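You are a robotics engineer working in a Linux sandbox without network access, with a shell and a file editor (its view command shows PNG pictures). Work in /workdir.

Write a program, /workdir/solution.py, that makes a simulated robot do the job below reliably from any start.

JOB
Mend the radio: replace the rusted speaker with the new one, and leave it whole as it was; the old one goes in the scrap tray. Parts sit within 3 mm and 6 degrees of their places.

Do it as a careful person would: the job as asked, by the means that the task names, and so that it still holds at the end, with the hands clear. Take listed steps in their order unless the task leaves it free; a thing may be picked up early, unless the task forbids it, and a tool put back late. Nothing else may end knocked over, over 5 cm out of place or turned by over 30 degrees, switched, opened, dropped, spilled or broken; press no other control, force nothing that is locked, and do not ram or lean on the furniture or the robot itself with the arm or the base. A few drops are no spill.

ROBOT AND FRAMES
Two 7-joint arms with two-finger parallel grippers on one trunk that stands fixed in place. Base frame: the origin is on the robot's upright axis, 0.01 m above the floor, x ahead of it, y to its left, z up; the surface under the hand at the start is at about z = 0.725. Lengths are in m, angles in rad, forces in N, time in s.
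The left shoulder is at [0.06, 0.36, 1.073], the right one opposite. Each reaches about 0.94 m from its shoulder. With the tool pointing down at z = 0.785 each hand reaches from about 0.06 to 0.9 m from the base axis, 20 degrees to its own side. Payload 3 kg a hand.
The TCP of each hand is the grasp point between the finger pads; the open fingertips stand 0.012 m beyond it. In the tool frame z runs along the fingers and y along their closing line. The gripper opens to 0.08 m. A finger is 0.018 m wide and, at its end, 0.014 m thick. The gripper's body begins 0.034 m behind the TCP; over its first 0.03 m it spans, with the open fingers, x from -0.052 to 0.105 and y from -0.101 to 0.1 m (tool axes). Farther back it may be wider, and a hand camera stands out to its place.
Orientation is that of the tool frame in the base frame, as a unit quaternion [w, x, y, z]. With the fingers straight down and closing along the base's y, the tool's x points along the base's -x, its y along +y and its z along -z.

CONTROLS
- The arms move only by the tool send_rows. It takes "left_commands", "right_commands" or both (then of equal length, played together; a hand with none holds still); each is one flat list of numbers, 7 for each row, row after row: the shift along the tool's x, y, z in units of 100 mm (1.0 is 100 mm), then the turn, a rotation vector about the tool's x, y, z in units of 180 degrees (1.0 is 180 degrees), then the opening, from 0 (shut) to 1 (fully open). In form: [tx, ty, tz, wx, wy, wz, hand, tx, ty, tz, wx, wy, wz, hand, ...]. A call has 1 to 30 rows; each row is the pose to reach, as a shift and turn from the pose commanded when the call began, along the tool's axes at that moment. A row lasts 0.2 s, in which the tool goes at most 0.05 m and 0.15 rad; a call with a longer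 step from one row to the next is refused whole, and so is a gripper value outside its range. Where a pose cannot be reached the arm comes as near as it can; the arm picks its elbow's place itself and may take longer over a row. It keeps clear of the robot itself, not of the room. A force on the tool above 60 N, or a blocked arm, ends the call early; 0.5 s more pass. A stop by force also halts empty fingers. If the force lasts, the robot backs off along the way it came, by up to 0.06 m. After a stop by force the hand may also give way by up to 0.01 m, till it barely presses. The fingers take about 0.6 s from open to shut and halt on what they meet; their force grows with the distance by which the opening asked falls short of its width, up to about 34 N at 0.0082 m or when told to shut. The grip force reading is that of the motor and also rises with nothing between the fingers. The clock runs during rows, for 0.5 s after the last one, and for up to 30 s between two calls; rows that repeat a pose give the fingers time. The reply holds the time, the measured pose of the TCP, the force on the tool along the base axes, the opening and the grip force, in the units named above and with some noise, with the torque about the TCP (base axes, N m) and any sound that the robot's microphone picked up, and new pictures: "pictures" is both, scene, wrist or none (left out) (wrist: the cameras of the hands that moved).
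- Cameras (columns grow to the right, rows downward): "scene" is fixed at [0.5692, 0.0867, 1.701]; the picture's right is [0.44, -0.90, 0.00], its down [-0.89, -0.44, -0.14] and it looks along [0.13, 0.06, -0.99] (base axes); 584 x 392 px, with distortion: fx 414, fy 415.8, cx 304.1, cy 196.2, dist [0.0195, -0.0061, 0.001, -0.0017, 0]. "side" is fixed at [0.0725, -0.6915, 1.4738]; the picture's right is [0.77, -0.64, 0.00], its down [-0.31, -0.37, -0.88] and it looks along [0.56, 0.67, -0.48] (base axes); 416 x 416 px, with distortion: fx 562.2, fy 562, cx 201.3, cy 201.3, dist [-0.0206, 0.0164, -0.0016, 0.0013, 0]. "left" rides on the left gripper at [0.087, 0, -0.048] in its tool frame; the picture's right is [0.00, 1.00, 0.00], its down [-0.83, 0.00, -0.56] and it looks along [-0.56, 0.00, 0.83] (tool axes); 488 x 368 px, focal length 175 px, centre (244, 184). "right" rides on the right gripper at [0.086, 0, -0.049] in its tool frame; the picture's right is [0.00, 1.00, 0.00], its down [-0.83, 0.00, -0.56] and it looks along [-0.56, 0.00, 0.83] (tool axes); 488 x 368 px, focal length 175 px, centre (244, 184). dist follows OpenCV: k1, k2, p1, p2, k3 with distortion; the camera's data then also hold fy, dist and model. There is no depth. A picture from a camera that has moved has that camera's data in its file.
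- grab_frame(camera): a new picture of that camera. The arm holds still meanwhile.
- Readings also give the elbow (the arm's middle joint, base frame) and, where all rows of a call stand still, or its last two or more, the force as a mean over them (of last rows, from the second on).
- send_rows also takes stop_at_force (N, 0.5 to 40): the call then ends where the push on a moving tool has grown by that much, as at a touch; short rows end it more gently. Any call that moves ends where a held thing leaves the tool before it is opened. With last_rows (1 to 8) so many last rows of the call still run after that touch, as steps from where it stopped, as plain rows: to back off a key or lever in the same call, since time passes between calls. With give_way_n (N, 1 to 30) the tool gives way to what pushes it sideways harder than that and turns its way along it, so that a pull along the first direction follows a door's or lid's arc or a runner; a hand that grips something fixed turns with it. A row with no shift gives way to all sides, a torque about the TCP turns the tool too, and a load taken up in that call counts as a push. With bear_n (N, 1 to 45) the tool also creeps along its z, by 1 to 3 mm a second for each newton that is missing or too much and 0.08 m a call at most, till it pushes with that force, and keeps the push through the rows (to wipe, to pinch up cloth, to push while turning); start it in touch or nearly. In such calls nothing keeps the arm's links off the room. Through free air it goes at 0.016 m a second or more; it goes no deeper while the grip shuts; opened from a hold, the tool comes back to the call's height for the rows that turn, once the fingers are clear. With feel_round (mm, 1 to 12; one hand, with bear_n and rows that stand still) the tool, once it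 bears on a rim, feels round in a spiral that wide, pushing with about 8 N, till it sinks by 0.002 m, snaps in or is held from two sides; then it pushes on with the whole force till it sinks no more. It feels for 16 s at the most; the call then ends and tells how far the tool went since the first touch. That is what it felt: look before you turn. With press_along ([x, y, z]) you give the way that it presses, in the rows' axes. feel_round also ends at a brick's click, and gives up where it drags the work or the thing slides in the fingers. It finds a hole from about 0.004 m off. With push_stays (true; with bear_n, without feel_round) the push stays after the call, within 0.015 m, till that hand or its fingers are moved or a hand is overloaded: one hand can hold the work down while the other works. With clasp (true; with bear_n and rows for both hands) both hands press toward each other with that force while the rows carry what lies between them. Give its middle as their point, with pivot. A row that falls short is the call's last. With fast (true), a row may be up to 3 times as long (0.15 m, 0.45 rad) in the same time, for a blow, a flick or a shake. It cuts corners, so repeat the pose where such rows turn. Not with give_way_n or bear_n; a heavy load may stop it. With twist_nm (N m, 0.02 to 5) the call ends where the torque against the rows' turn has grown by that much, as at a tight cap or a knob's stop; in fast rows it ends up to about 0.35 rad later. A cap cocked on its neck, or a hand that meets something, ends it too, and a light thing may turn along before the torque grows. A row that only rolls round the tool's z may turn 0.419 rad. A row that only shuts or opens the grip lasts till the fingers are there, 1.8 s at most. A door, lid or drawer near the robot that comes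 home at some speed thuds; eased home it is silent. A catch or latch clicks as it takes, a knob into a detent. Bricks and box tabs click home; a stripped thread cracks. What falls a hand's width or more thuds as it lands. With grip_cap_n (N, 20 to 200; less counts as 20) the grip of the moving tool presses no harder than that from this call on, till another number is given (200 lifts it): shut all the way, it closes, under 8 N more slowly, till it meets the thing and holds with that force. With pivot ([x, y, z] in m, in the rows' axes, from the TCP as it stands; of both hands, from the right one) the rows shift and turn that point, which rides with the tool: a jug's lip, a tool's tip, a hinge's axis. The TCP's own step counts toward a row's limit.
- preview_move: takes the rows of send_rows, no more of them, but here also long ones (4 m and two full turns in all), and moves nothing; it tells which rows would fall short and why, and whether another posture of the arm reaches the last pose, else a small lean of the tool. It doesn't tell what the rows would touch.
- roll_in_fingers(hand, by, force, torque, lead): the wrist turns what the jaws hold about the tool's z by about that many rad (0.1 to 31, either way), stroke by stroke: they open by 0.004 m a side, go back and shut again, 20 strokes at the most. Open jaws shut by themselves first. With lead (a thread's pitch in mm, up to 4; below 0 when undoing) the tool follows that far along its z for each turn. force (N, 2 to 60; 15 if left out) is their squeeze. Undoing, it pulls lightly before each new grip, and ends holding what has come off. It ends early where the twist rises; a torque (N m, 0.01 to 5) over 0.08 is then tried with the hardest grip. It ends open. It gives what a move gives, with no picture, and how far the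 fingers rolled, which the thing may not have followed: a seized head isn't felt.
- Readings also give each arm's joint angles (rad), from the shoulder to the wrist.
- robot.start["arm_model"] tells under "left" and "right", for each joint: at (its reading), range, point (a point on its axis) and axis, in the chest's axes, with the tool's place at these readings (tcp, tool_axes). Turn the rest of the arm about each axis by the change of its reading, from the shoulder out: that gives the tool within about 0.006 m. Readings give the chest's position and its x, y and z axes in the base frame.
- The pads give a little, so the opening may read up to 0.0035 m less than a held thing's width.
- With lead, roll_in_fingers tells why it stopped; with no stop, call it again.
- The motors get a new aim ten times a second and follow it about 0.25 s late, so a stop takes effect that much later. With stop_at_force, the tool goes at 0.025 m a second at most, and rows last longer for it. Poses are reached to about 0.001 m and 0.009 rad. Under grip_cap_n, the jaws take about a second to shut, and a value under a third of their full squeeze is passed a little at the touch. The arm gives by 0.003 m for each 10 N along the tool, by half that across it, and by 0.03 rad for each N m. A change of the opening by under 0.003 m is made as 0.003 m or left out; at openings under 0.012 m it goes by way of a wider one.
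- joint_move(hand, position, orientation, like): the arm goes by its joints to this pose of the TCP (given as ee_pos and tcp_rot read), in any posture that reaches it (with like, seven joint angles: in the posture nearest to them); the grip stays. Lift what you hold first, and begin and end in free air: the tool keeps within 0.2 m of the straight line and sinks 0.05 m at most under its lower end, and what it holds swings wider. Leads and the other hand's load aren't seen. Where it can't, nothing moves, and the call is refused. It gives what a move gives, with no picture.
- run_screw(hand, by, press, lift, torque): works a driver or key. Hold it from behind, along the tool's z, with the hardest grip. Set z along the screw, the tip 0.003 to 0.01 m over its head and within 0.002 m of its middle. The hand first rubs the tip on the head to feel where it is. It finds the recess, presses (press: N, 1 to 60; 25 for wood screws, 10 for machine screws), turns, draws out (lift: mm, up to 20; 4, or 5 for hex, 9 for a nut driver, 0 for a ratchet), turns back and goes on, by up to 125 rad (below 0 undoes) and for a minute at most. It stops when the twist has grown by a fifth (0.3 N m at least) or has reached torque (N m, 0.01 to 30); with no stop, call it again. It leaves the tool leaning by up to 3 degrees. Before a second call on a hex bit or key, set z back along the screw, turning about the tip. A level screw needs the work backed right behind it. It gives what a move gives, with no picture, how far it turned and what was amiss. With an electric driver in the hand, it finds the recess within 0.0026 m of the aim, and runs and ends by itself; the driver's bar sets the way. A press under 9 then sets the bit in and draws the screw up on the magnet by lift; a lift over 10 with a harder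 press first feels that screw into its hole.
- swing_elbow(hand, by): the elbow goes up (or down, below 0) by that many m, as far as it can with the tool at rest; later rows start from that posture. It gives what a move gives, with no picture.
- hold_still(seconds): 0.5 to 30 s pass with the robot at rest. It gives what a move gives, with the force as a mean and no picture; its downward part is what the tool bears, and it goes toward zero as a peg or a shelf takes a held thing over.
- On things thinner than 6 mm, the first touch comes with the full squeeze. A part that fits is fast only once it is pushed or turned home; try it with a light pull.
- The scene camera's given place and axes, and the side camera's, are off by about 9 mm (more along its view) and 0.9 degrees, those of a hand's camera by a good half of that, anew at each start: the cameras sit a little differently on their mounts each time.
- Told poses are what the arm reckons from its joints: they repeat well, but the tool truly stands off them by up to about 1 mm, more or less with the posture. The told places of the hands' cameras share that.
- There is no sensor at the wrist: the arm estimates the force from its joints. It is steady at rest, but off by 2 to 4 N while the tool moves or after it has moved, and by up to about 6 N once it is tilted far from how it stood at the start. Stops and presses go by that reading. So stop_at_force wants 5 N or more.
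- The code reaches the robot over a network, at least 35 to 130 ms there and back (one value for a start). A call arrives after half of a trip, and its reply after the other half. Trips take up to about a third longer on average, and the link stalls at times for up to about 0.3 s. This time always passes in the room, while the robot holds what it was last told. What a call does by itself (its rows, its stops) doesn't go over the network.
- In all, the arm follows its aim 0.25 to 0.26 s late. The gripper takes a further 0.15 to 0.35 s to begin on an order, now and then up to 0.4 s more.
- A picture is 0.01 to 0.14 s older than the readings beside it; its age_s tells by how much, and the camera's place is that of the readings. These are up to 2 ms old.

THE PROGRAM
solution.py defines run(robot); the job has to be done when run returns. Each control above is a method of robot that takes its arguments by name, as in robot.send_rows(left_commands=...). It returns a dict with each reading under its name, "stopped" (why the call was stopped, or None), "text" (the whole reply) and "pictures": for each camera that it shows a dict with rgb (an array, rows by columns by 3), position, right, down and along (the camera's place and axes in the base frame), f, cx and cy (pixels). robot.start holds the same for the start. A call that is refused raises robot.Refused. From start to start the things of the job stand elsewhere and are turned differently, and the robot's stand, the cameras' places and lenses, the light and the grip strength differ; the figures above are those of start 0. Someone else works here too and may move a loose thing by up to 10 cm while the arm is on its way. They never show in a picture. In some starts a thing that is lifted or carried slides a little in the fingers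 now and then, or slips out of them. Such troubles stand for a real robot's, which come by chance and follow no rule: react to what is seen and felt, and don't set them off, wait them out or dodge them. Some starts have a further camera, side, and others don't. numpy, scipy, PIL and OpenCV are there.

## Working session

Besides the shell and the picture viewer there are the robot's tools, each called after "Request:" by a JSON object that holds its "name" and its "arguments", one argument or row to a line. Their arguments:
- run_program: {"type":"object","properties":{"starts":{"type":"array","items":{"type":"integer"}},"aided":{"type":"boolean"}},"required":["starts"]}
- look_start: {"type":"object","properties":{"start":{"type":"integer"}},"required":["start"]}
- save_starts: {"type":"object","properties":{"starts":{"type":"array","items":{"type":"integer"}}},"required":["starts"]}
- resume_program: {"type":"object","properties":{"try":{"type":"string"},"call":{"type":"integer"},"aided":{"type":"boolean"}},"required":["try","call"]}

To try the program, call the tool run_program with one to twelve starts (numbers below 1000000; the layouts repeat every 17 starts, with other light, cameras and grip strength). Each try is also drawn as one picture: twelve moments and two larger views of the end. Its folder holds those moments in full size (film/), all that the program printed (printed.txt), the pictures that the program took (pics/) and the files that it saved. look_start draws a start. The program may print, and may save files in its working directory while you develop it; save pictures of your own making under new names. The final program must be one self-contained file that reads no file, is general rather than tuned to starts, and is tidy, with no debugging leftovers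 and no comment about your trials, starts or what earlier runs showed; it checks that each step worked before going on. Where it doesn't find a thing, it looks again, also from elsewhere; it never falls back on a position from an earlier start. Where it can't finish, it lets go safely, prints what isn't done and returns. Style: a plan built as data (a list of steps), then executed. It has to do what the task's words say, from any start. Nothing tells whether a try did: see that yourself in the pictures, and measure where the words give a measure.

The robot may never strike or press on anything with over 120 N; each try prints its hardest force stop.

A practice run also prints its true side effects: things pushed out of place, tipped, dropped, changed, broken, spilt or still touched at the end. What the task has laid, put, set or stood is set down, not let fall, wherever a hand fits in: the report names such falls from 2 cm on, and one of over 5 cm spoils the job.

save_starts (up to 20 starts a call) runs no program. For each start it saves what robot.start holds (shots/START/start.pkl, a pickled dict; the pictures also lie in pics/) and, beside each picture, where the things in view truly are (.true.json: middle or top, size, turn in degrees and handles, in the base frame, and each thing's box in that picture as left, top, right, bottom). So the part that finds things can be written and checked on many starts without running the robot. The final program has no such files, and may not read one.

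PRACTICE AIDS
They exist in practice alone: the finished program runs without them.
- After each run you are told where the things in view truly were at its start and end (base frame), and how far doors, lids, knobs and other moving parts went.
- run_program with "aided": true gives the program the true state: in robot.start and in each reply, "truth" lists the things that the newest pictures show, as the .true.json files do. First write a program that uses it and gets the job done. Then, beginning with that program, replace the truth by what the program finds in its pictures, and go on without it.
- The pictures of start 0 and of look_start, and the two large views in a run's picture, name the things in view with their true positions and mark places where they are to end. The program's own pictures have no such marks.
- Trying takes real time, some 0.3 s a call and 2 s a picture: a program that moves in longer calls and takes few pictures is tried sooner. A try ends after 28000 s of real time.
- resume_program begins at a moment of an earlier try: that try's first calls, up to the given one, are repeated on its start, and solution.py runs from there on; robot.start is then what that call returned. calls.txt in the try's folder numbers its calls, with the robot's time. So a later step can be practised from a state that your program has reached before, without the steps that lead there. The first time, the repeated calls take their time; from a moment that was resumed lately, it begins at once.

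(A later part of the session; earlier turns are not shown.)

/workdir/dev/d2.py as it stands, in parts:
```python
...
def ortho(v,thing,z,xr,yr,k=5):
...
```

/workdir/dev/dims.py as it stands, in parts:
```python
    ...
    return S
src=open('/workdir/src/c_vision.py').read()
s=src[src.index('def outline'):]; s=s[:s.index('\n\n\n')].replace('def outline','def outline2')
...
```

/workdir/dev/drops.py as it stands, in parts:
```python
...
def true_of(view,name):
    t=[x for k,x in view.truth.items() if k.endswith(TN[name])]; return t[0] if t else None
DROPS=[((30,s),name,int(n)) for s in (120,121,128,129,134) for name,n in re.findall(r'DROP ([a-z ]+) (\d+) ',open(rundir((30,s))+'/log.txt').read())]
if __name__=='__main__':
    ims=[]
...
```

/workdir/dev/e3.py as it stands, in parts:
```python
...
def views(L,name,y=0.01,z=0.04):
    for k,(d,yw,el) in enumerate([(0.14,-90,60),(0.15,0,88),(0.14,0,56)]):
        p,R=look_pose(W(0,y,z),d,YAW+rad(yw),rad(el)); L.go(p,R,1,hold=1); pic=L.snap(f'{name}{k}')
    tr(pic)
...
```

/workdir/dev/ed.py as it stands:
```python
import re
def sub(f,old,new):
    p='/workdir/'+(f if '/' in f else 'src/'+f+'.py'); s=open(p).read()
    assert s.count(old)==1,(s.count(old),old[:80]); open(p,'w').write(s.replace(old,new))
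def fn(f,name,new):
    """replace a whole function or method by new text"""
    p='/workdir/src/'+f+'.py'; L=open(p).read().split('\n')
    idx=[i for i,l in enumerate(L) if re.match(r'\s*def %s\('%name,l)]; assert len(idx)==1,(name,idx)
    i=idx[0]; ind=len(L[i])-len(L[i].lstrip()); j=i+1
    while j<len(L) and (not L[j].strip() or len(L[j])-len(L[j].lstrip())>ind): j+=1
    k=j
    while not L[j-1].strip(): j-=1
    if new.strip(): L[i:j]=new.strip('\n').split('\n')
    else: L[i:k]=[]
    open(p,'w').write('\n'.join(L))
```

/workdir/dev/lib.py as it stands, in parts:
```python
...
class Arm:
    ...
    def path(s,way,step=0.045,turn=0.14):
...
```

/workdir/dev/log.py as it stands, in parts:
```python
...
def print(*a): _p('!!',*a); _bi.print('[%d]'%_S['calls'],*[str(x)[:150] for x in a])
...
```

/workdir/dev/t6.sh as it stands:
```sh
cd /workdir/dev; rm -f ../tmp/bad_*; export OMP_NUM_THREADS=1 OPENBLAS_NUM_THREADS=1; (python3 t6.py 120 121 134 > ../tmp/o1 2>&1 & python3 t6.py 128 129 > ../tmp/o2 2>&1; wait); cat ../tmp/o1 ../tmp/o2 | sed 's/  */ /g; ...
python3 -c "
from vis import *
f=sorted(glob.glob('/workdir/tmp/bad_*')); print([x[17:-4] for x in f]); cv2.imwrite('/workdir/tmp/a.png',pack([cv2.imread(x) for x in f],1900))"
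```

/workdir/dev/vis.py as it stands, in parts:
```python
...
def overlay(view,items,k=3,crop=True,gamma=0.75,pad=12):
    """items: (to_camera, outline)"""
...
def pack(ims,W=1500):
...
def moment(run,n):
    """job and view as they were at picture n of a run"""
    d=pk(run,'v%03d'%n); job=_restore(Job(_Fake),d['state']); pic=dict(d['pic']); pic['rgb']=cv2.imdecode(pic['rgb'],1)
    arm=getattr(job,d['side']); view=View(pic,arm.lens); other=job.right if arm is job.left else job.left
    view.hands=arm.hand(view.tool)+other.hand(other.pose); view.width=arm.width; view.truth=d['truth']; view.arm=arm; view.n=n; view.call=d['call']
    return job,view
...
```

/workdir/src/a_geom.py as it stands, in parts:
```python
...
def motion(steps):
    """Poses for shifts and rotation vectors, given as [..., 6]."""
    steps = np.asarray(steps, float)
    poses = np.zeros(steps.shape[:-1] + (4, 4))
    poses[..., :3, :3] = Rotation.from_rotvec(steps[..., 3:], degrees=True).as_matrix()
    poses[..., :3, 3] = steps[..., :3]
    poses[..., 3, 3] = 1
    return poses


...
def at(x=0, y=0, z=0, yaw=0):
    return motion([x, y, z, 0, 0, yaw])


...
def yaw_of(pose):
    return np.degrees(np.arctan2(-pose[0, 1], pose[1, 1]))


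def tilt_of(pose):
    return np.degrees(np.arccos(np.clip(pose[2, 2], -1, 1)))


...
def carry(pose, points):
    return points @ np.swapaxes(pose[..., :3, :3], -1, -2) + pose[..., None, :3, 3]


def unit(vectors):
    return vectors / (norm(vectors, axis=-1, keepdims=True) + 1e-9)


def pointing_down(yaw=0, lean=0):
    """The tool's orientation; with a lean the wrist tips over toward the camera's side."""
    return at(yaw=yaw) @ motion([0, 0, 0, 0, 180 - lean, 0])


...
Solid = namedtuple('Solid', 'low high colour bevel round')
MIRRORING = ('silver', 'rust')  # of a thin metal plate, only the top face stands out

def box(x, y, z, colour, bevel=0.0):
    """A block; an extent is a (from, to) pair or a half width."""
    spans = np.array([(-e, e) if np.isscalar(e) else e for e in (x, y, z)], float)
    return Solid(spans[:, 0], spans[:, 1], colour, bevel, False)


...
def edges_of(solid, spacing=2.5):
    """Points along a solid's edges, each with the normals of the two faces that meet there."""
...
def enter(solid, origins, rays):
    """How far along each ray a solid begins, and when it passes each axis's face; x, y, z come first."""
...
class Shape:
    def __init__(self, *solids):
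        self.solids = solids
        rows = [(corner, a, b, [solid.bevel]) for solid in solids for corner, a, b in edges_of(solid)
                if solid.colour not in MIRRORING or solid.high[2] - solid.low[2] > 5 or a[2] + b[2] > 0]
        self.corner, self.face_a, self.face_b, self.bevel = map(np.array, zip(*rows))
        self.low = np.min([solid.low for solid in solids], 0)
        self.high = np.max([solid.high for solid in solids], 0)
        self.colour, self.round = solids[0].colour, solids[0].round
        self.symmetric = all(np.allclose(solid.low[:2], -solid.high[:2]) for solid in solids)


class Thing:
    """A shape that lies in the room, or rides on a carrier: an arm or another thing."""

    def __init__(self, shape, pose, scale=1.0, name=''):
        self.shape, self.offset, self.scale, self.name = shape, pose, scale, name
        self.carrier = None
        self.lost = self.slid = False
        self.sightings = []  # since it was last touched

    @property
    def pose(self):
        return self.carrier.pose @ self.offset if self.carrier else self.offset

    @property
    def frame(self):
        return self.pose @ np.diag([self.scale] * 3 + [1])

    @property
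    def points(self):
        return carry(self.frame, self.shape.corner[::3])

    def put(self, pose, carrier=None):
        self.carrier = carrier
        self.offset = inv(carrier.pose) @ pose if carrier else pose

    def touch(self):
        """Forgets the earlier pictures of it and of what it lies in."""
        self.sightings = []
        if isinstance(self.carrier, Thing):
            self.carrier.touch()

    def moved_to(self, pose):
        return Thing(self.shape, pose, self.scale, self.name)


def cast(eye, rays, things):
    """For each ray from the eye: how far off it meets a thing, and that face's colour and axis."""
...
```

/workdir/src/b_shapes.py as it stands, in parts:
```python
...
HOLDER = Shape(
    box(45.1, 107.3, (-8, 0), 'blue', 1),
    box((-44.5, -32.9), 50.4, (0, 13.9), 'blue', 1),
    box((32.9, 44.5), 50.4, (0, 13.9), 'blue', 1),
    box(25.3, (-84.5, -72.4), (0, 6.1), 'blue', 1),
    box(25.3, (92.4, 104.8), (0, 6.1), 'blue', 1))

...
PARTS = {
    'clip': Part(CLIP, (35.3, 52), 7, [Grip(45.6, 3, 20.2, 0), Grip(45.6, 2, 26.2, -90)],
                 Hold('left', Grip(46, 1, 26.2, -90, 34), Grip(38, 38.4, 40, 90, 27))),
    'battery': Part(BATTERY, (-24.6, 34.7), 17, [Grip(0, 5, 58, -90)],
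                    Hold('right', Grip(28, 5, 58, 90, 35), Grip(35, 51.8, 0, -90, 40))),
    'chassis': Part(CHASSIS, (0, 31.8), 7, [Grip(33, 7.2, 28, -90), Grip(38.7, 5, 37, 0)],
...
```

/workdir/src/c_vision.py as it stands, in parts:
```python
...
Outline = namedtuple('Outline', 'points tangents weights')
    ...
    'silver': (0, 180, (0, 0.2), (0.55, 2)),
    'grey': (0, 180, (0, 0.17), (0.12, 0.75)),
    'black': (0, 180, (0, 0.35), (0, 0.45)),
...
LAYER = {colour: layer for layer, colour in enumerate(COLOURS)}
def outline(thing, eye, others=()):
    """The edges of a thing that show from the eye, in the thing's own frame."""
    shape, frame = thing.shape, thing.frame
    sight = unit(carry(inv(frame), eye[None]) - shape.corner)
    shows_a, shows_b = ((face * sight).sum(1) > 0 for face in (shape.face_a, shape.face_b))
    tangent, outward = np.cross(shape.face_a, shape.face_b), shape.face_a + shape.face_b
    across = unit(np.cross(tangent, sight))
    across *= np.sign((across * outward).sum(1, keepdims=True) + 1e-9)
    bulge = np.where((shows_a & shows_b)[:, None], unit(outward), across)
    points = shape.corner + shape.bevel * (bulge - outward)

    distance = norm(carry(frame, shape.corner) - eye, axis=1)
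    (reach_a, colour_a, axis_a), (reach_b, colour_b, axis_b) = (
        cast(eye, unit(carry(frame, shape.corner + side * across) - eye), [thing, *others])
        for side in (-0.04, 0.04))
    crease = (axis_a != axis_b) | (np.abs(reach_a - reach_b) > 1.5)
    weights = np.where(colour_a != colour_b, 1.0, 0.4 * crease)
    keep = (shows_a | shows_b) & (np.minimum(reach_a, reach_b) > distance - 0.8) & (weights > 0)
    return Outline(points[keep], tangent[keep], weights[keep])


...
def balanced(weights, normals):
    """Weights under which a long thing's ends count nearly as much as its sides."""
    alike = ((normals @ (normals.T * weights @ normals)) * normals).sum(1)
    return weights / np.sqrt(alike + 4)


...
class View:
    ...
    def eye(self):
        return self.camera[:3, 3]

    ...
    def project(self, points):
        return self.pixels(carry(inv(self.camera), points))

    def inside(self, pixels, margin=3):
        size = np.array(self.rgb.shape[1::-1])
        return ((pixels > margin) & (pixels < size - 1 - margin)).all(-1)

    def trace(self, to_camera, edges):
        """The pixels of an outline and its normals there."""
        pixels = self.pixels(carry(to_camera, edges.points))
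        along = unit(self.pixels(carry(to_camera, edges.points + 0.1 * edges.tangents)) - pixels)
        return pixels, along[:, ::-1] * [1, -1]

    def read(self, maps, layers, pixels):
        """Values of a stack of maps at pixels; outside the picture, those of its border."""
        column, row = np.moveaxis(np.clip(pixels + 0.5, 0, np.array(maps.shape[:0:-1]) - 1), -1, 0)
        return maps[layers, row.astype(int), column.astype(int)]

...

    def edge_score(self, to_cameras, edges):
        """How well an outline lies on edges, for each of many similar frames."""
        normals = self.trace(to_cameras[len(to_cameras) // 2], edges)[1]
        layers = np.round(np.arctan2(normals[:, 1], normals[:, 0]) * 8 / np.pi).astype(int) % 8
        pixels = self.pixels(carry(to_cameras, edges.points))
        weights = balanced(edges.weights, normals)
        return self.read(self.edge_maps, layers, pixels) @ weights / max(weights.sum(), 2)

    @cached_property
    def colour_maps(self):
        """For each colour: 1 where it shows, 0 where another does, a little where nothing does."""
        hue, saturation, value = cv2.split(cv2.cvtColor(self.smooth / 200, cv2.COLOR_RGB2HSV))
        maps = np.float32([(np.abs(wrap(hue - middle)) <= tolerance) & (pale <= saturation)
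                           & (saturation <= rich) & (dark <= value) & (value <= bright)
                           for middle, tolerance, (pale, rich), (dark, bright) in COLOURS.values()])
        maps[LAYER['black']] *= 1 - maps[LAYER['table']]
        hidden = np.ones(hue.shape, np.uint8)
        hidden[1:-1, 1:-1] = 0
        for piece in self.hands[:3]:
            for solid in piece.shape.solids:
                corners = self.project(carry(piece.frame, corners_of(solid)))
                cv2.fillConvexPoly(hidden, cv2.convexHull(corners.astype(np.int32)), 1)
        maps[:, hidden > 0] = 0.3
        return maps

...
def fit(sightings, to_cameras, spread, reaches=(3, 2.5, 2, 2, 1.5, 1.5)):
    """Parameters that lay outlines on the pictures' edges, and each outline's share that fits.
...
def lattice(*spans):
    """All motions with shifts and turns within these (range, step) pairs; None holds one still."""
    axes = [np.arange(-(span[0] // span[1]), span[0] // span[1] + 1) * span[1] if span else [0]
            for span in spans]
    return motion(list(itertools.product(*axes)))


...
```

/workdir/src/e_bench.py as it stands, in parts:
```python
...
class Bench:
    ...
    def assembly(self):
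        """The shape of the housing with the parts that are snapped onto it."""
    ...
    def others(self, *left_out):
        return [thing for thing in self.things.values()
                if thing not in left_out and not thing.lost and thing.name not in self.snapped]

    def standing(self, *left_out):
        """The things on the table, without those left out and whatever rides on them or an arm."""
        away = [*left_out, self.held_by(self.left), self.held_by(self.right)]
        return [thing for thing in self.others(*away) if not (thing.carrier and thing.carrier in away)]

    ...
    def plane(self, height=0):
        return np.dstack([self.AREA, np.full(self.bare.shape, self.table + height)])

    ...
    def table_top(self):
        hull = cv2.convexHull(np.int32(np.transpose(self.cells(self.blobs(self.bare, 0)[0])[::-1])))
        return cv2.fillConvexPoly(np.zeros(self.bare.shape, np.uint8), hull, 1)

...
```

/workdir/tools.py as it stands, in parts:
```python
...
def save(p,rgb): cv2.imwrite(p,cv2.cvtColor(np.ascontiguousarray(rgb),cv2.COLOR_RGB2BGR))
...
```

View /workdir/tmp/a.png

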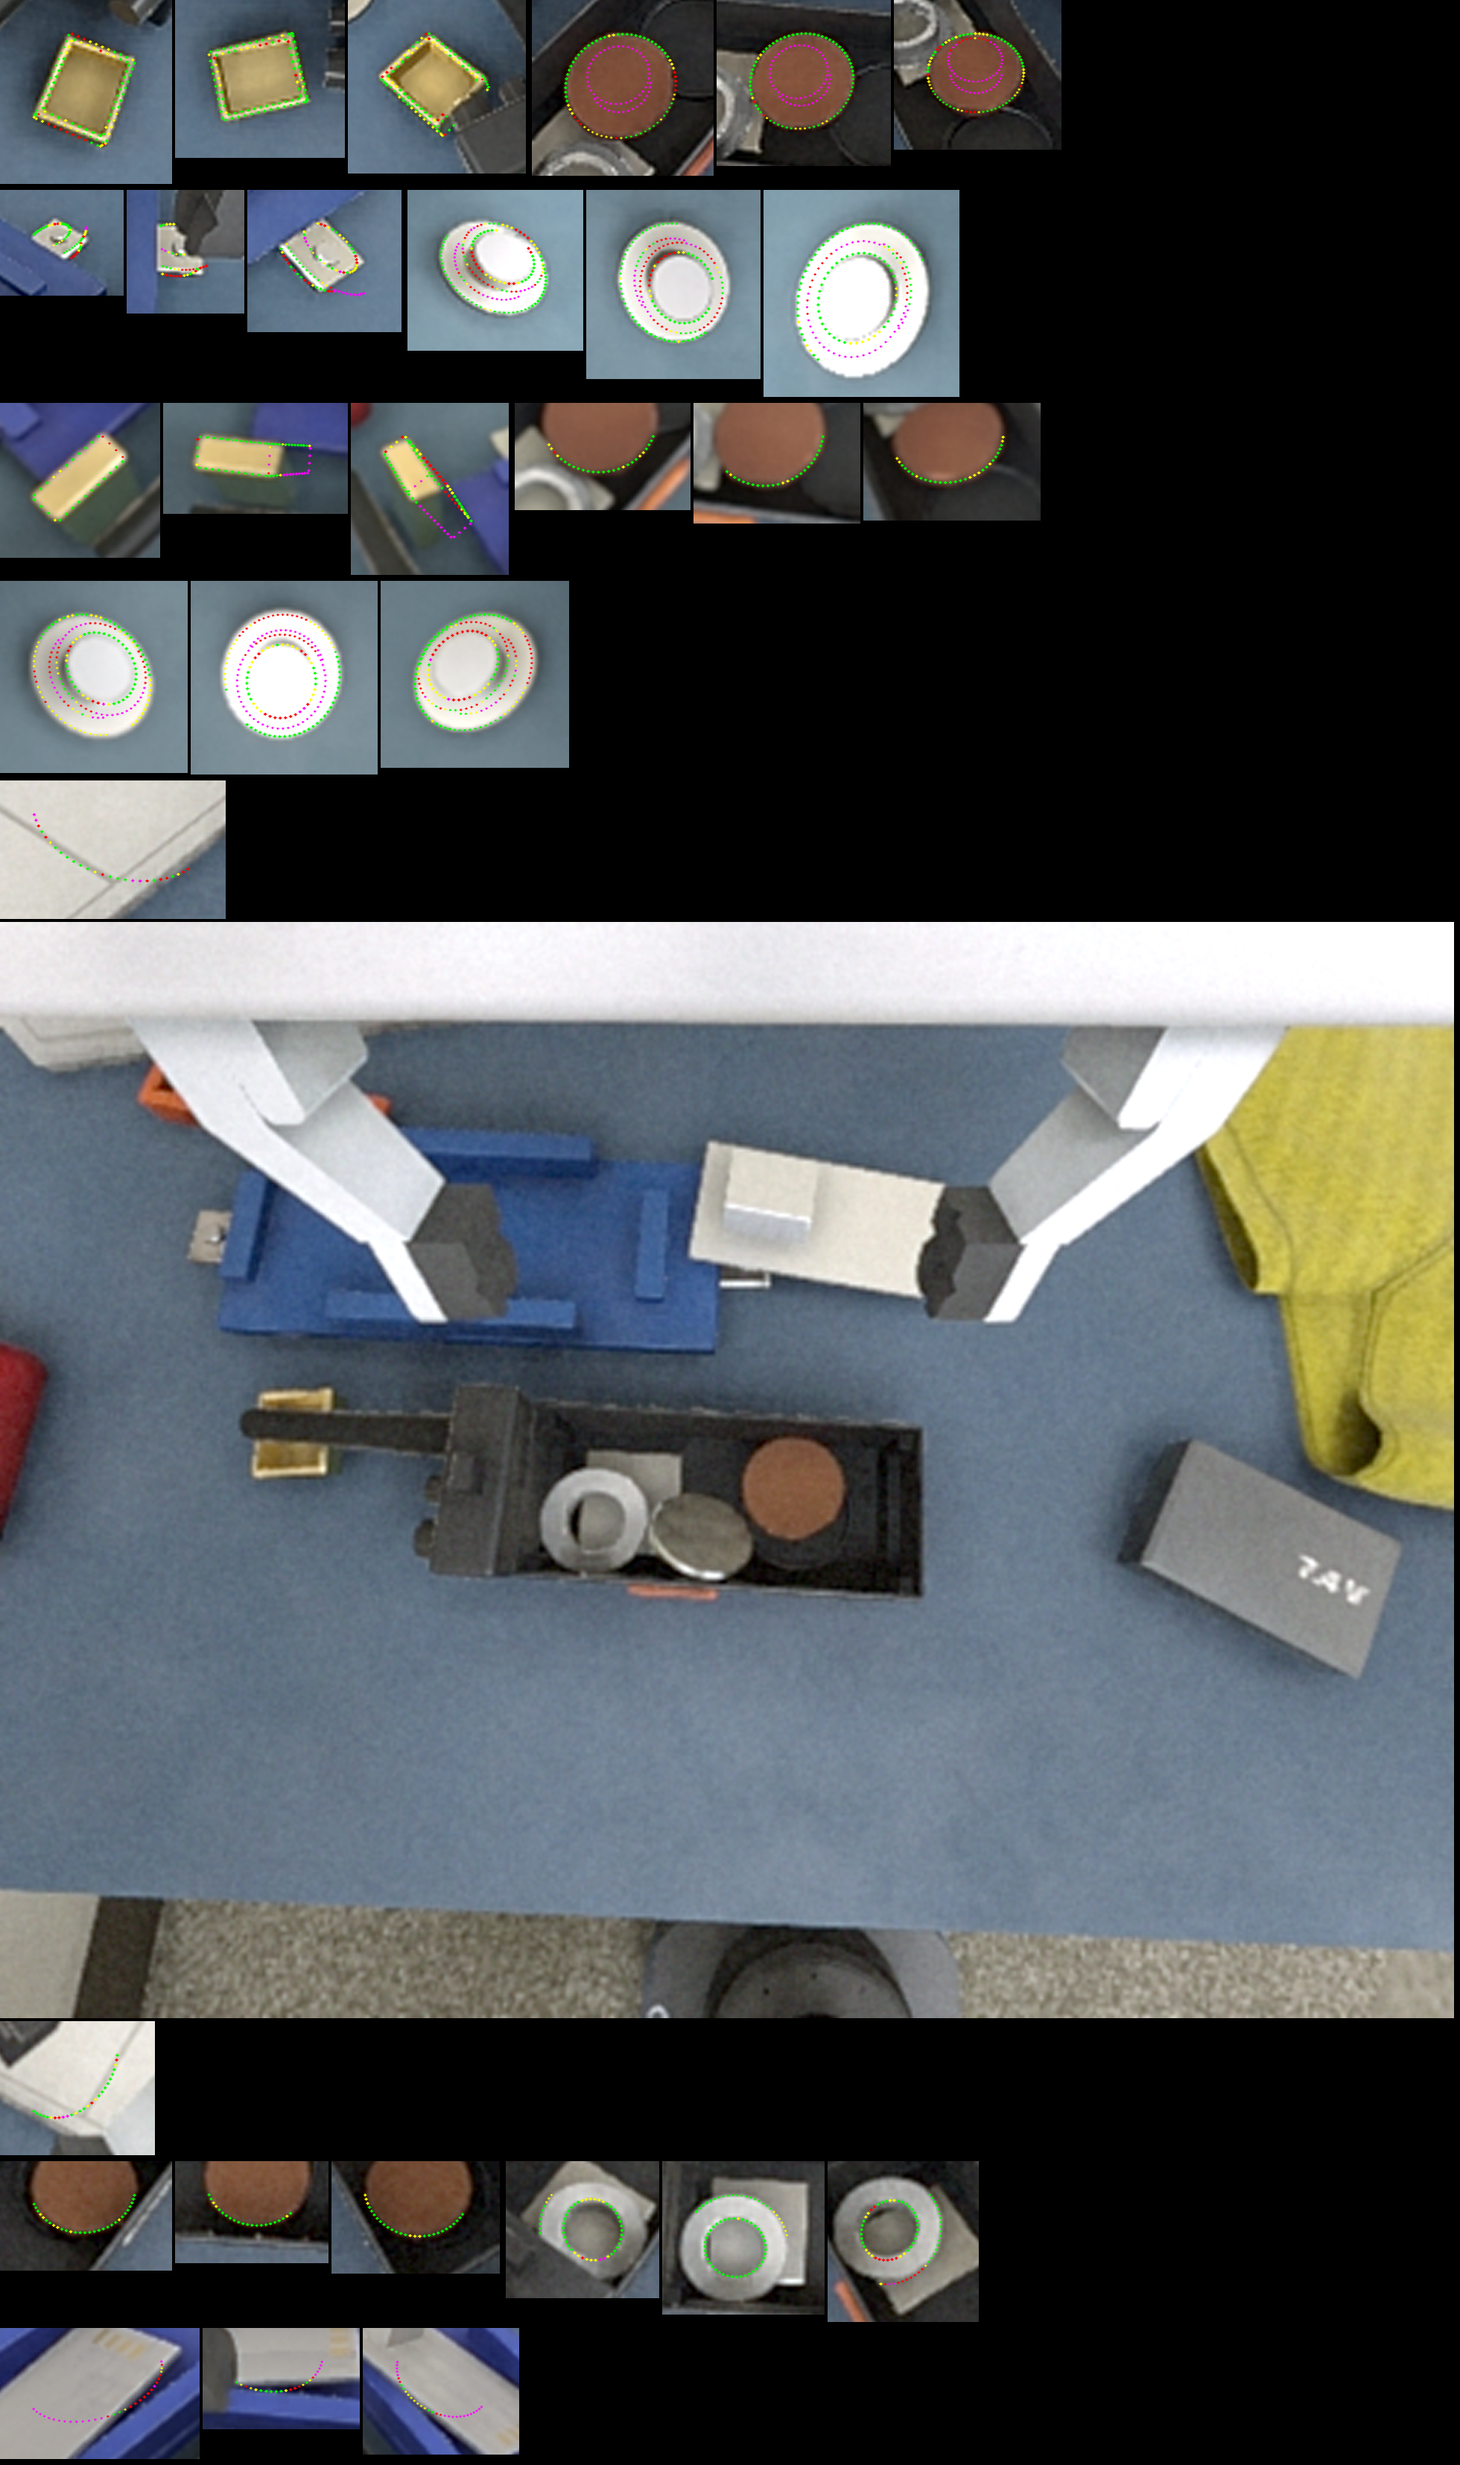

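```bash
cd /workdir/dev; python3 - <<'E'
from d2 import *
ims=[]
for run,n in (((30,134),28),((30,129),27),((30,128),28),((30,121),47)):
    job,v=moment(run,n); ims.append(ortho(v,job.things['holder'],-6,(-50,50),(-145,145),3))
for run,n in (((30,128),24),((30,129),24)):
    pass
save('/workdir/tmp/a.png',pack(ims,1800))
E
```

```text
(no output)
```

View /workdir/tmp/a.png

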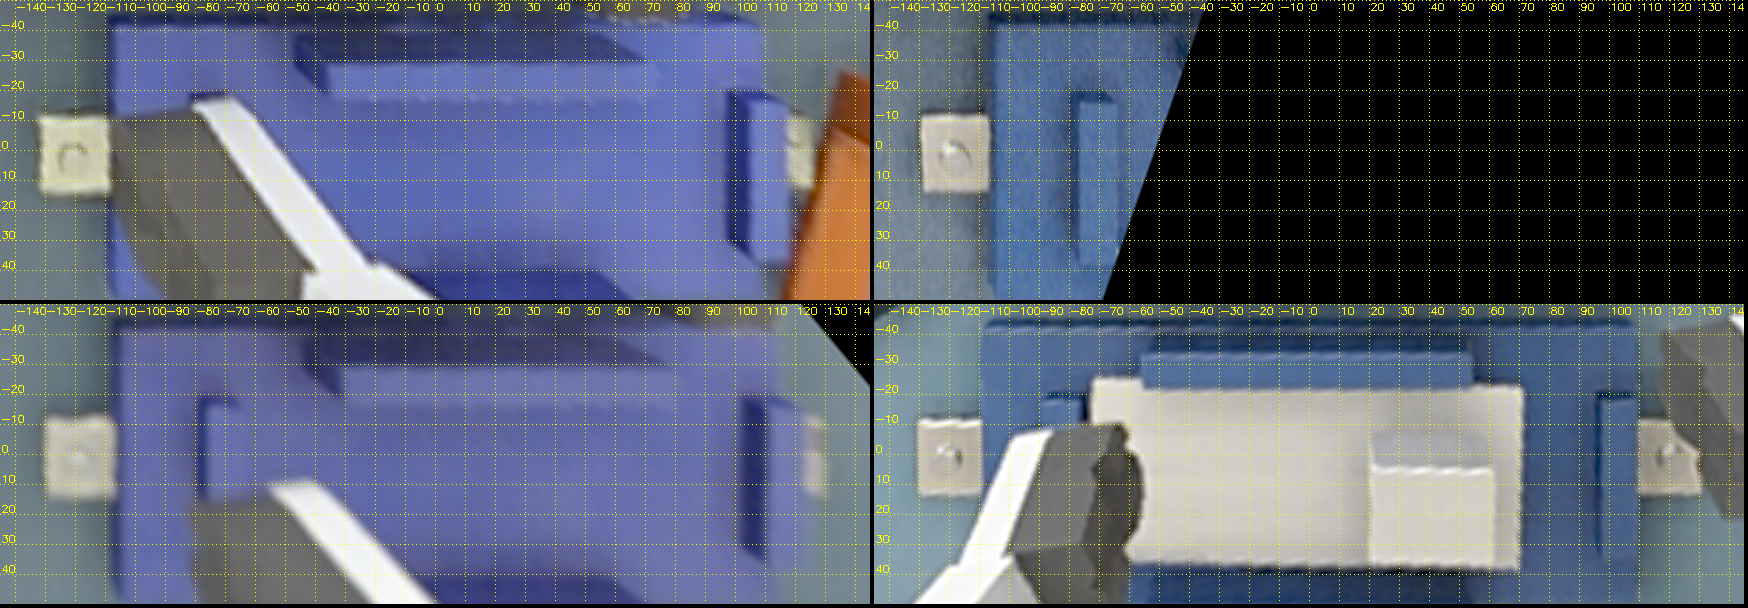

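```bash
cd /workdir; cat > tmp/e.py <<'E'
import sys; sys.path.insert(0,'/workdir/dev')
from ed import *
sub('b_shapes',"""(0, 6.1), 'blue', 1))""","""(0, 6.1), 'blue', 1),
    box(12.5, 130, (-7.9, -5), 'any'))""")
sub('a_geom',"""    poses[..., :3, :3] = Rotation.from_rotvec(steps[..., 3:], degrees=True).as_matrix()
""","""    turns = Rotation.from_rotvec(steps[..., 3:].reshape(-1, 3), degrees=True)
    poses[..., :3, :3] = turns.as_matrix().reshape(steps.shape[:-1] + (3, 3))
""")
sub('a_geom',"only the top face stands out","only the upper face stands out")
sub('a_geom',"""        rows = [(corner, a, b, [solid.bevel]) for solid in solids for corner, a, b in edges_of(solid)
                if solid.colour not in MIRRORING or solid.high[2] - solid.low[2] > 5 or a[2] + b[2] > 0]
        self.corner, self.face_a, self.face_b, self.bevel = map(np.array, zip(*rows))
""","""        rows = [(*edge, [solid.bevel], solid.colour in MIRRORING and solid.high[2] - solid.low[2] < 5)
                for solid in solids for edge in edges_of(solid)]
        self.corner, self.face_a, self.face_b, self.bevel, self.sheet = map(np.array, zip(*rows))
        self.tangent = np.cross(self.face_a, self.face_b)
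""")
sub('a_geom',"""        self.symmetric = all(np.allclose(solid.low[:2], -solid.high[:2]) for solid in solids)
""","")
sub('a_geom',"""    @property
    def frame(self):
        return self.pose @ np.diag([self.scale] * 3 + [1])
""","""    @property
    def size(self):
        return np.diag([self.scale] * 3 + [1])

    @property
    def frame(self):
        return self.pose @ self.size

    @property
    def middle(self):
        return at(*self.scale * (self.shape.low + self.shape.high) / 2)

    @property
    def radius(self):
        return self.scale * norm(self.shape.high - self.shape.low) / 2
""")
sub('c_vision',"""    tangent, outward = np.cross(shape.face_a, shape.face_b), shape.face_a + shape.face_b
    across = unit(np.cross(tangent, sight))""","""    outward = shape.face_a + shape.face_b
    across = unit(np.cross(shape.tangent, sight))""")
sub('c_vision',"""    return Outline(points[keep], tangent[keep], weights[keep])""","""    keep &= ~shape.sheet | (outward[:, 2] * frame[2, 2] > 0)
    return Outline(points[keep], shape.tangent[keep], weights[keep])""")
sub('c_vision',"""    'grey': (0""","""    'shaded silver': (0, 180, (0, 0.27), (0.33, 2)),
    'grey': (0""")
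sub('c_vision',"""        maps[LAYER['black']] *= 1 - maps[LAYER['table']]""","""        maps[[LAYER['black'], LAYER['shaded silver']]] *= 1 - maps[LAYER['table']]""")
sub('c_vision',"return pixels, along[:, ::-1] * [1, -1]","return pixels, along[..., ::-1] * [1, -1]")
sub('c_vision',"""        layers = np.round(np.arctan2(normals[:, 1], normals[:, 0]) * 8 / np.pi).astype(int) % 8
        pixels = self.pixels(carry(to_cameras, edges.points))
        weights = balanced(edges.weights, normals)
        return self.read(self.edge_maps, layers, pixels) @ weights / max(weights.sum(), 2)
""","""        pixels = self.pixels(carry(to_cameras, edges.points))
        weights = balanced(edges.weights, normals)
        return self.edges_at(pixels, normals) @ weights / max(weights.sum(), 2)
""")
sub('c_vision',"""    def edge_score(""","""    def edges_at(self, pixels, normals):
        layers = np.round(np.arctan2(normals[..., 1], normals[..., 0]) * 8 / np.pi).astype(int) % 8
        return self.read(self.edge_maps, layers, pixels)

    def edge_score(""")
open('/workdir/src/e_search.py','w').write('''
# ---------------------------------------------------------------- searching for a thing that lies any way up

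Clue = namedtuple('Clue', 'view rays reach gains')
Lie = namedtuple('Lie', 'credit edges pose')
SQUARE_TURNS = motion([(0, 0, 0, *turn) for turn in Rotation.create_group('O').as_rotvec(degrees=True)])


def squared(pose):
    """A pose turned so that the nearest of its axes is plumb."""
    axis = pose[:3, np.abs(pose[2, :3]).argmax()]
    return at(*pose[:3, 3]) @ swing(axis, (0, 0, np.sign(axis[2]))) @ at(*-pose[:3, 3]) @ pose


class Search:
    """Looks for a thing in that part of some pictures which the known things leave unexplained."""

    HEIGHTS = np.arange(5, 70, 14)

    def __init__(self, bench, thing, views):
        self.bench, self.thing, self.views = bench, thing, views
        self.others = bench.standing(thing)
        self.random = np.random.default_rng(0)
        self.from_middle = inv(thing.middle) @ thing.size
        relief = bench.relief(self.others)
        self.known = cv2.dilate(np.uint8(bench.bare | (relief > 0)), np.ones((13, 13))) * bench.table_top()
        self.lowest, self.highest = (bench.table + blur(relief, np.ones((5, 5))) for blur in (cv2.erode, cv2.dilate))

    def clue(self, view, points):
        """For rays toward these points: what each solid's colour would gain over what is known."""
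        rays, pixels = unit(points - view.eye), view.project(points)
        reach, expected, _ = cast(view.eye, rays, self.others + view.hands)
        to_table = (self.bench.table - 1 - view.eye[2]) / np.minimum(rays[:, 2], -1e-3)
        reach = np.minimum(reach, to_table)
        ends = view.eye + reach[:, None] * rays
        shows = {colour: view.read(view.colour_maps, layer, pixels) for colour, layer in LAYER.items()}
        shows['silver'] = shows['shaded silver']
        explained = sum((expected == colour) * shown for colour, shown in shows.items())
        in_radio = np.all(np.abs(carry(inv(self.bench.radio.frame), ends)) < (30, 70, 16), 1)
        explained[in_radio & (expected == self.thing.shape.colour)] *= 0.35
        colours = [solid.colour for solid in self.thing.shape.solids]
        shows['any'] = np.maximum(shows[colours[0]], explained)
        gains = np.array([np.maximum(shows[colour], 0.35) - explained for colour in colours])
        gains *= view.inside(pixels) * (expected != 'hand') * self.known[self.bench.cells(ends)]
        return Clue(view, *map(np.float32, (rays, reach, gains)))

    def places(self, near, within=240):
        """The likeliest places of its middle."""
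        bench, spread = self.bench, self.thing.radius / self.bench.CELL
        distance = norm(bench.AREA - near[:2], axis=2)
        merit = np.zeros((len(self.HEIGHTS), *distance.shape), np.float32)
        for layer, height in zip(merit, self.HEIGHTS):
            points = bench.plane(height)[distance < within]
            for view in self.views:
                clue = self.clue(view, points)
                shown = clue.reach > norm(points - view.eye, axis=1) - 3
                layer[distance < within] += np.maximum(clue.gains[0] - 0.35, -0.1) * shown / len(self.views)
            layer[:] = cv2.GaussianBlur(layer, (0, 0), spread / 3) - 0.7 * cv2.GaussianBlur(layer, (0, 0), spread)
        merit *= (distance < within) * np.exp(-distance / within)
        places, least = [], max(0.4 * merit.max(), 0.04)
        while len(places) < 4 and merit.max() > least:
            layer, row, column = np.unravel_index(merit.argmax(), merit.shape)
            places.append(bench.plane(self.HEIGHTS[layer])[row, column])
            merit[:, norm(bench.AREA - places[-1][:2], axis=2) < self.thing.radius] = 0
        return places

    def colour_gain(self, clues, middles, some=slice(None)):
        """For poses of its middle: how well it explains the colours, less for hovering or being sunk."""
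        frames = middles @ self.from_middle
        back, total = np.float32(inv(frames)), 0
        for view, rays, reach, gains in clues:
            origins = np.float32(carry(back, view.eye[None])).transpose(2, 0, 1)
            local = back[:, :3, :3].transpose(1, 0, 2) @ rays[some].T
            nearest, gain = reach[some], 0
            for solid, gained in zip(self.thing.shape.solids, gains[:, some]):
                start = enter(solid, origins, local)[0]
                gain, nearest = np.where(start < nearest, gained, gain), np.minimum(start, nearest)
            total += gain.mean(1) / len(clues)
        points = carry(frames, self.thing.shape.corner[::5])
        cells = self.bench.cells(points)
        sunk, hovering = (self.lowest[cells] - points[..., 2]).max(1), (points[..., 2] - self.highest[cells]).min(1)
        return total - 0.015 * np.maximum(np.maximum(sunk, hovering) - 2, 0)

    def edge_gain(self, middles, first=0):
        """For poses of its middle: how much of what faces the cameras lies on edges."""
        shape, frames, total = self.thing.shape, middles @ self.from_middle, 0
        some = slice(first, None, len(shape.corner) // 70 + 1)
        edges = Outline(shape.corner[some], shape.tangent[some], 1)
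        for view in self.views:
            sight = carry(inv(frames), view.eye[None]) - edges.points
            shows = np.maximum(*((sight * face[some]).sum(2) for face in (shape.face_a, shape.face_b))) > 0
            found = view.edges_at(*view.trace(inv(view.camera) @ frames, edges))
            total += (found * shows).sum(1) / np.maximum(shows.sum(1), 10) / len(self.views)
        return total

    def climb(self, clues, place):
        """From each of the square ways to lie, goes by random steps toward a better match; best first."""
        def merit(middles, quarter):
            flat = middles.reshape(-1, 4, 4)
            gain = self.colour_gain(clues, flat, slice(quarter, None, 4)) + 0.5 * self.edge_gain(flat, quarter)
            return gain.reshape(middles.shape[:-2])

        radius, sides = self.thing.radius, self.thing.shape.high - self.thing.shape.low
        stride = np.array([radius] * 3 + [*57 / np.sqrt(np.maximum(1 - unit(sides) ** 2, 0.16))])
        starts = at(*place) @ lattice(None, None, None, None, None, (45, 15)) @ SQUARE_TURNS[:, None]
        middles = starts[np.arange(len(starts)), merit(starts, 0).argmax(1)]
        for turn, share in enumerate(np.geomspace(0.3, 0.015, 36)):
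            steps = share * stride * self.random.normal(size=(len(middles), 24, 6))
            steps[:, 0] = 0
            best = np.argsort(-merit(middles[:, None] @ motion(steps), turn % 4))[:, :4, None]
            middles = middles @ motion([0.4, 0.3, 0.2, 0.1] @ np.take_along_axis(steps, best, 1))
        return middles[np.argsort(-merit(middles, 0) - merit(middles, 2))]

    def polish(self, clues, middle, tilt):
        """Lays the outline on the edges, tilting it by about that much at most."""
        for reaches in ((5, 4, 3), (2.5, 2, 1.5)):
            trial, pivot = self.thing.moved_to(middle @ inv(self.thing.middle)), at(*middle[:3, 3])
            sightings = [(view, outline(trial, view.eye, self.others + view.hands)) for view in self.views]

            def to_cameras(steps):
                frame = pivot @ motion(steps) @ inv(pivot) @ trial.frame
                return [inv(view.camera) @ frame for view in self.views]

            steps, shares = fit(sightings, to_cameras, (2, 2, 2, tilt, tilt, 5), reaches)
            middle = pivot @ motion(steps) @ inv(pivot) @ middle
        lengths = np.array([edges.weights.sum() for _, edges in sightings]) / (2 * trial.radius)
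        credit = np.mean((np.array(shares) - 0.7) * lengths) + self.colour_gain(clues, middle[None])[0]
        return Lie(credit + 0.04 * (tilt == 0), np.mean(shares), middle @ inv(trial.middle))

    def best_lie(self, near):
        """The thing's pose, or None; among equal matches, lying square is the likelier."""
        lies = []
        for place in self.places(near):
            spread = 0.5 * self.thing.radius + 4
            clues = [self.clue(view, self.random.normal(place, spread, (1800, 3))) for view in self.views]
            middles = self.climb(clues, place)
            upright = middles[:, 2, 2] > 0
            for middle in (*middles[upright][:6], *middles[~upright][:6]):
                lies += [self.polish(clues, middle, 5), self.polish(clues, squared(middle), 0)]
        self.lies = lies
        best = max(lies, key=lambda lie: lie.credit, default=None)
        return best.pose if best and best.edges > 0.6 and best.credit > 0.22 else None
''')
sub('a_geom',"def pointing_down(",'''def swing(first, last):
    """The shortest turn that takes one direction to another."""
    angle = np.degrees(np.arccos(np.clip(np.dot(first, last), -1, 1)))
    return motion([0, 0, 0, *angle * unit(np.cross(first, last))])


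def pointing_down(''')
E
python3 tmp/e.py; cat > dev/t6.py <<'E'
from drops import *
import time
if __name__=='__main__':
    prev={}
    for run,name,n in DROPS:
        if str(run[1]) not in sys.argv[1:]: continue
        job,_=moment(run,n); views=[moment(run,k)[1] for k in (n-2,n-1,n)]
        for k,p in PARTS.items(): job.things[k].shape=p.shape
        job.radio.shape=job.assembly(); job.things['holder'].shape=HOLDER
        for (r,k),p in prev.items():
            if r==run: job.things[k].put(p); job.things[k].lost=False
        thing=job.things[name]; t=true_of(views[1],name); c=np.array(t['centre'])*1000
        t0=time.time(); s=Search(job,thing,views); ok=s.best_lie(thing.pose[:3,3]) is not None
        L=sorted(s.lies,key=lambda l:-l.credit); b=L[0]; pose=b.pose@thing.middle
        alt=next((o for o in L if o.pose[:3,2]@pose[:3,2]<0.9 or norm(o.pose[:3,3]-b.pose[:3,3])>6 or not thing.shape.round and name!='can' and o.pose[:3,1]@pose[:3,1]<0.9),Lie(0,0,np.eye(4)))
        print(run[1],name,ok,len(L)//24,'c%.2f e%.2f'%b[:2],'d',(pose[:3,3]-c).round(1),'tilt %.0f/%d yaw %.0f'%(tilt_of(pose),t['tilt'],yaw_of(pose)),'| alt c%.2f e%.2f t%.0f d%.0f'%(*alt[:2],tilt_of(alt.pose),norm((alt.pose@thing.middle)[:3,3]-c)),'%.0fs'%(time.time()-t0),flush=True)
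        prev[run,name]=b.pose
        if norm(pose[:3,3]-c)>2.5 or abs(tilt_of(pose)-t['tilt'])>6:
            tr=thing.moved_to(b.pose); save('/workdir/tmp/bad_%d_%s.png'%(run[1],name[:3]),pack([overlay(v,[(inv(v.camera)@tr.frame,outline(tr,v.eye,job.others(thing)+v.hands))],3)[:250,:250] for v in views]))
E
bash dev/t6.sh
```

```text
120 clip True 2 c0.62 e0.97 d [ 0.1 -0.8 0.8] tilt 0/0 yaw 136 | alt c0.24 e0.67 t0 d2 6s
120 battery True 2 c0.72 e0.86 d [-0.8 -0.7 0.6] tilt 0/0 yaw -50 | alt c0.70 e0.89 t180 d1 5s
120 chassis True 1 c0.69 e0.98 d [-0.6 -0.5 0.4] tilt 0/0 yaw -5 | alt c0.53 e0.81 t0 d1 3s
120 can True 1 c1.11 e0.95 d [-0.3 -0.2 0.9] tilt 170/180 yaw 13 | alt c0.78 e0.94 t0 d2 3s
120 board True 1 c0.74 e0.96 d [-0.2 -0.3 -0.3] tilt 0/0 yaw -2 | alt c0.41 e0.95 t180 d9 4s
120 ring True 4 c0.67 e0.96 d [-0.3 -1. 0. ] tilt 0/0 yaw -136 | alt c0.49 e0.99 t149 d288 11s
120 old speaker True 1 c0.70 e0.99 d [-0.4 -0.6 -0.4] tilt 180/180 yaw 51 | alt c0.42 e0.70 t0 d8 2s
120 new speaker True 1 c0.77 e0.97 d [-0.8 -0. 0.3] tilt 0/0 yaw -92 | alt c0.61 e0.99 t180 d7 3s
121 clip True 2 c0.58 e0.96 d [0.8 0.2 1. ] tilt 169/169 yaw -99 | alt c0.38 e0.83 t11 d10 6s
121 battery True 1 c0.68 e0.78 d [ 0.2 -0.5 1.2] tilt 0/0 yaw -11 | alt c0.62 e0.75 t180 d1 3s
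121 chassis True 1 c0.66 e0.96 d [-0.1 0.1 1.4] tilt 0/0 yaw -10 | alt c0.47 e0.75 t0 d1 3s
121 can True 1 c0.87 e0.99 d [-0.1 -0.6 0.5] tilt 0/0 yaw 170 | alt c0.30 e0.62 t180 d1 3s
121 board True 1 c0.97 e0.98 d [ 0.6 0.1 -0.1] tilt 0/0 yaw 3 | alt c0.63 e0.98 t180 d9 4s
121 ring True 4 c0.66 e0.96 d [0.6 0. 0.4] tilt 0/0 yaw -21 | alt c0.38 e0.86 t180 d7 10s
121 old speaker True 1 c0.62 e0.92 d [-0.1 -0.8 0.6] tilt 0/0 yaw -93 | alt c0.54 e0.92 t180 d8 3s
121 new speaker True 1 c0.63 e0.96 d [ 0.3 -0.3 1.3] tilt 0/0 yaw 176 | alt c0.54 e1.00 t180 d7 3s
134 clip True 3 c0.54 e0.97 d [ 0. -1.4 1.4] tilt 0/0 yaw 69 | alt c0.23 e0.69 t0 d6 8s
134 battery True 2 c0.73 e0.81 d [-0.8 -0.1 1. ] tilt 0/0 yaw -8 | alt c0.69 e0.80 t180 d1 5s
134 chassis True 2 c0.64 e0.98 d [ 0.1 -0.9 0.8] tilt 12/13 yaw 5 | alt c0.45 e0.92 t168 d15 5s
134 can True 2 c0.66 e0.87 d [0.7 0.4 0.5] tilt 90/90 yaw 178 | alt c0.38 e0.83 t90 d1 5s
134 board True 2 c0.92 e0.96 d [-0.3 -0.1 0.4] tilt 0/0 yaw -8 | alt c0.70 e0.96 t180 d8 7s
134 ring True 2 c0.48 e0.90 d [-1.6 0.3 1.5] tilt 56/58 yaw 72 | alt c0.11 e0.65 t90 d2 6s
134 old speaker True 2 c0.68 e0.94 d [-0.8 -0.4 -0. ] tilt 0/0 yaw -24 | alt c0.55 e0.99 t180 d8 5s
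134 new speaker True 1 c0.64 e1.00 d [-0.3 -0.7 -0.4] tilt 168/165 yaw 121 | alt c0.37 e0.69 t12 d8 3s
128 clip True 2 c0.60 e0.97 d [-0.2 0. 0.3] tilt 175/175 yaw 35 | alt c0.48 e0.86 t0 d5 5s
128 battery True 2 c0.64 e0.78 d [-0.2 -0.7 0.6] tilt 0/0 yaw -9 | alt c0.61 e0.78 t180 d1 5s
128 chassis True 4 c0.64 e0.97 d [-0.8 -0.1 0.7] tilt 10/12 yaw -30 | alt c0.50 e0.91 t170 d16 10s
128 can True 3 c0.29 e0.78 d [ 5.5 -3.6 4.7] tilt 117/90 yaw 60 | alt c0.26 e0.76 t63 d8 8s
128 board True 2 c0.39 e0.75 d [ 0.1 -0.6 -0.7] tilt 26/26 yaw 17 | alt c0.28 e0.70 t154 d9 8s
128 ring True 4 c0.64 e0.89 d [-0.4 -0.5 -0.3] tilt 0/0 yaw -138 | alt c0.41 e0.86 t147 d240 12s
128 old speaker True 1 c0.55 e0.99 d [-0.5 -0.4 -0.7] tilt 170/166 yaw 116 | alt c0.30 e0.65 t10 d8 3s
128 new speaker True 4 c0.59 e0.93 d [-0.3 -0.4 0.2] tilt 16/17 yaw -82 | alt c0.50 e0.97 t161 d7 9s
129 clip True 3 c0.54 e0.97 d [0.1 0.8 0.3] tilt 180/180 yaw -13 | alt c0.33 e0.84 t0 d9 7s
129 battery True 2 c0.70 e0.83 d [ 0.9 -0.2 0. ] tilt 1/0 yaw -30 | alt c0.67 e0.82 t180 d1 5s
129 chassis True 1 c0.66 e0.98 d [-0. 0.5 0.5] tilt 4/4 yaw -8 | alt c0.52 e0.82 t4 d1 3s
129 can True 2 c0.94 e0.95 d [ 0.5 0.2 -0.2] tilt 180/180 yaw -87 | alt c0.66 e0.96 t0 d1 5s
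129 board True 2 c0.93 e0.96 d [-0. 0.6 -0.5] tilt 0/0 yaw -25 | alt c0.74 e0.98 t180 d9 7s
129 ring True 4 c0.72 e0.98 d [ 0. -0.4 -0.1] tilt 180/177 yaw 38 | alt c0.36 e0.98 t146 d257 10s
129 old speaker True 1 c0.81 e1.00 d [-0. 0.1 -0.6] tilt 180/180 yaw 52 | alt c0.56 e0.75 t0 d7 3s
129 new speaker False 4 c0.19 e0.67 d [231.8 94.3 2.8] tilt 33/138 yaw -52 | alt c0.18 e0.66 t33 d247 9s
['120_can', '128_can', '129_new']
```

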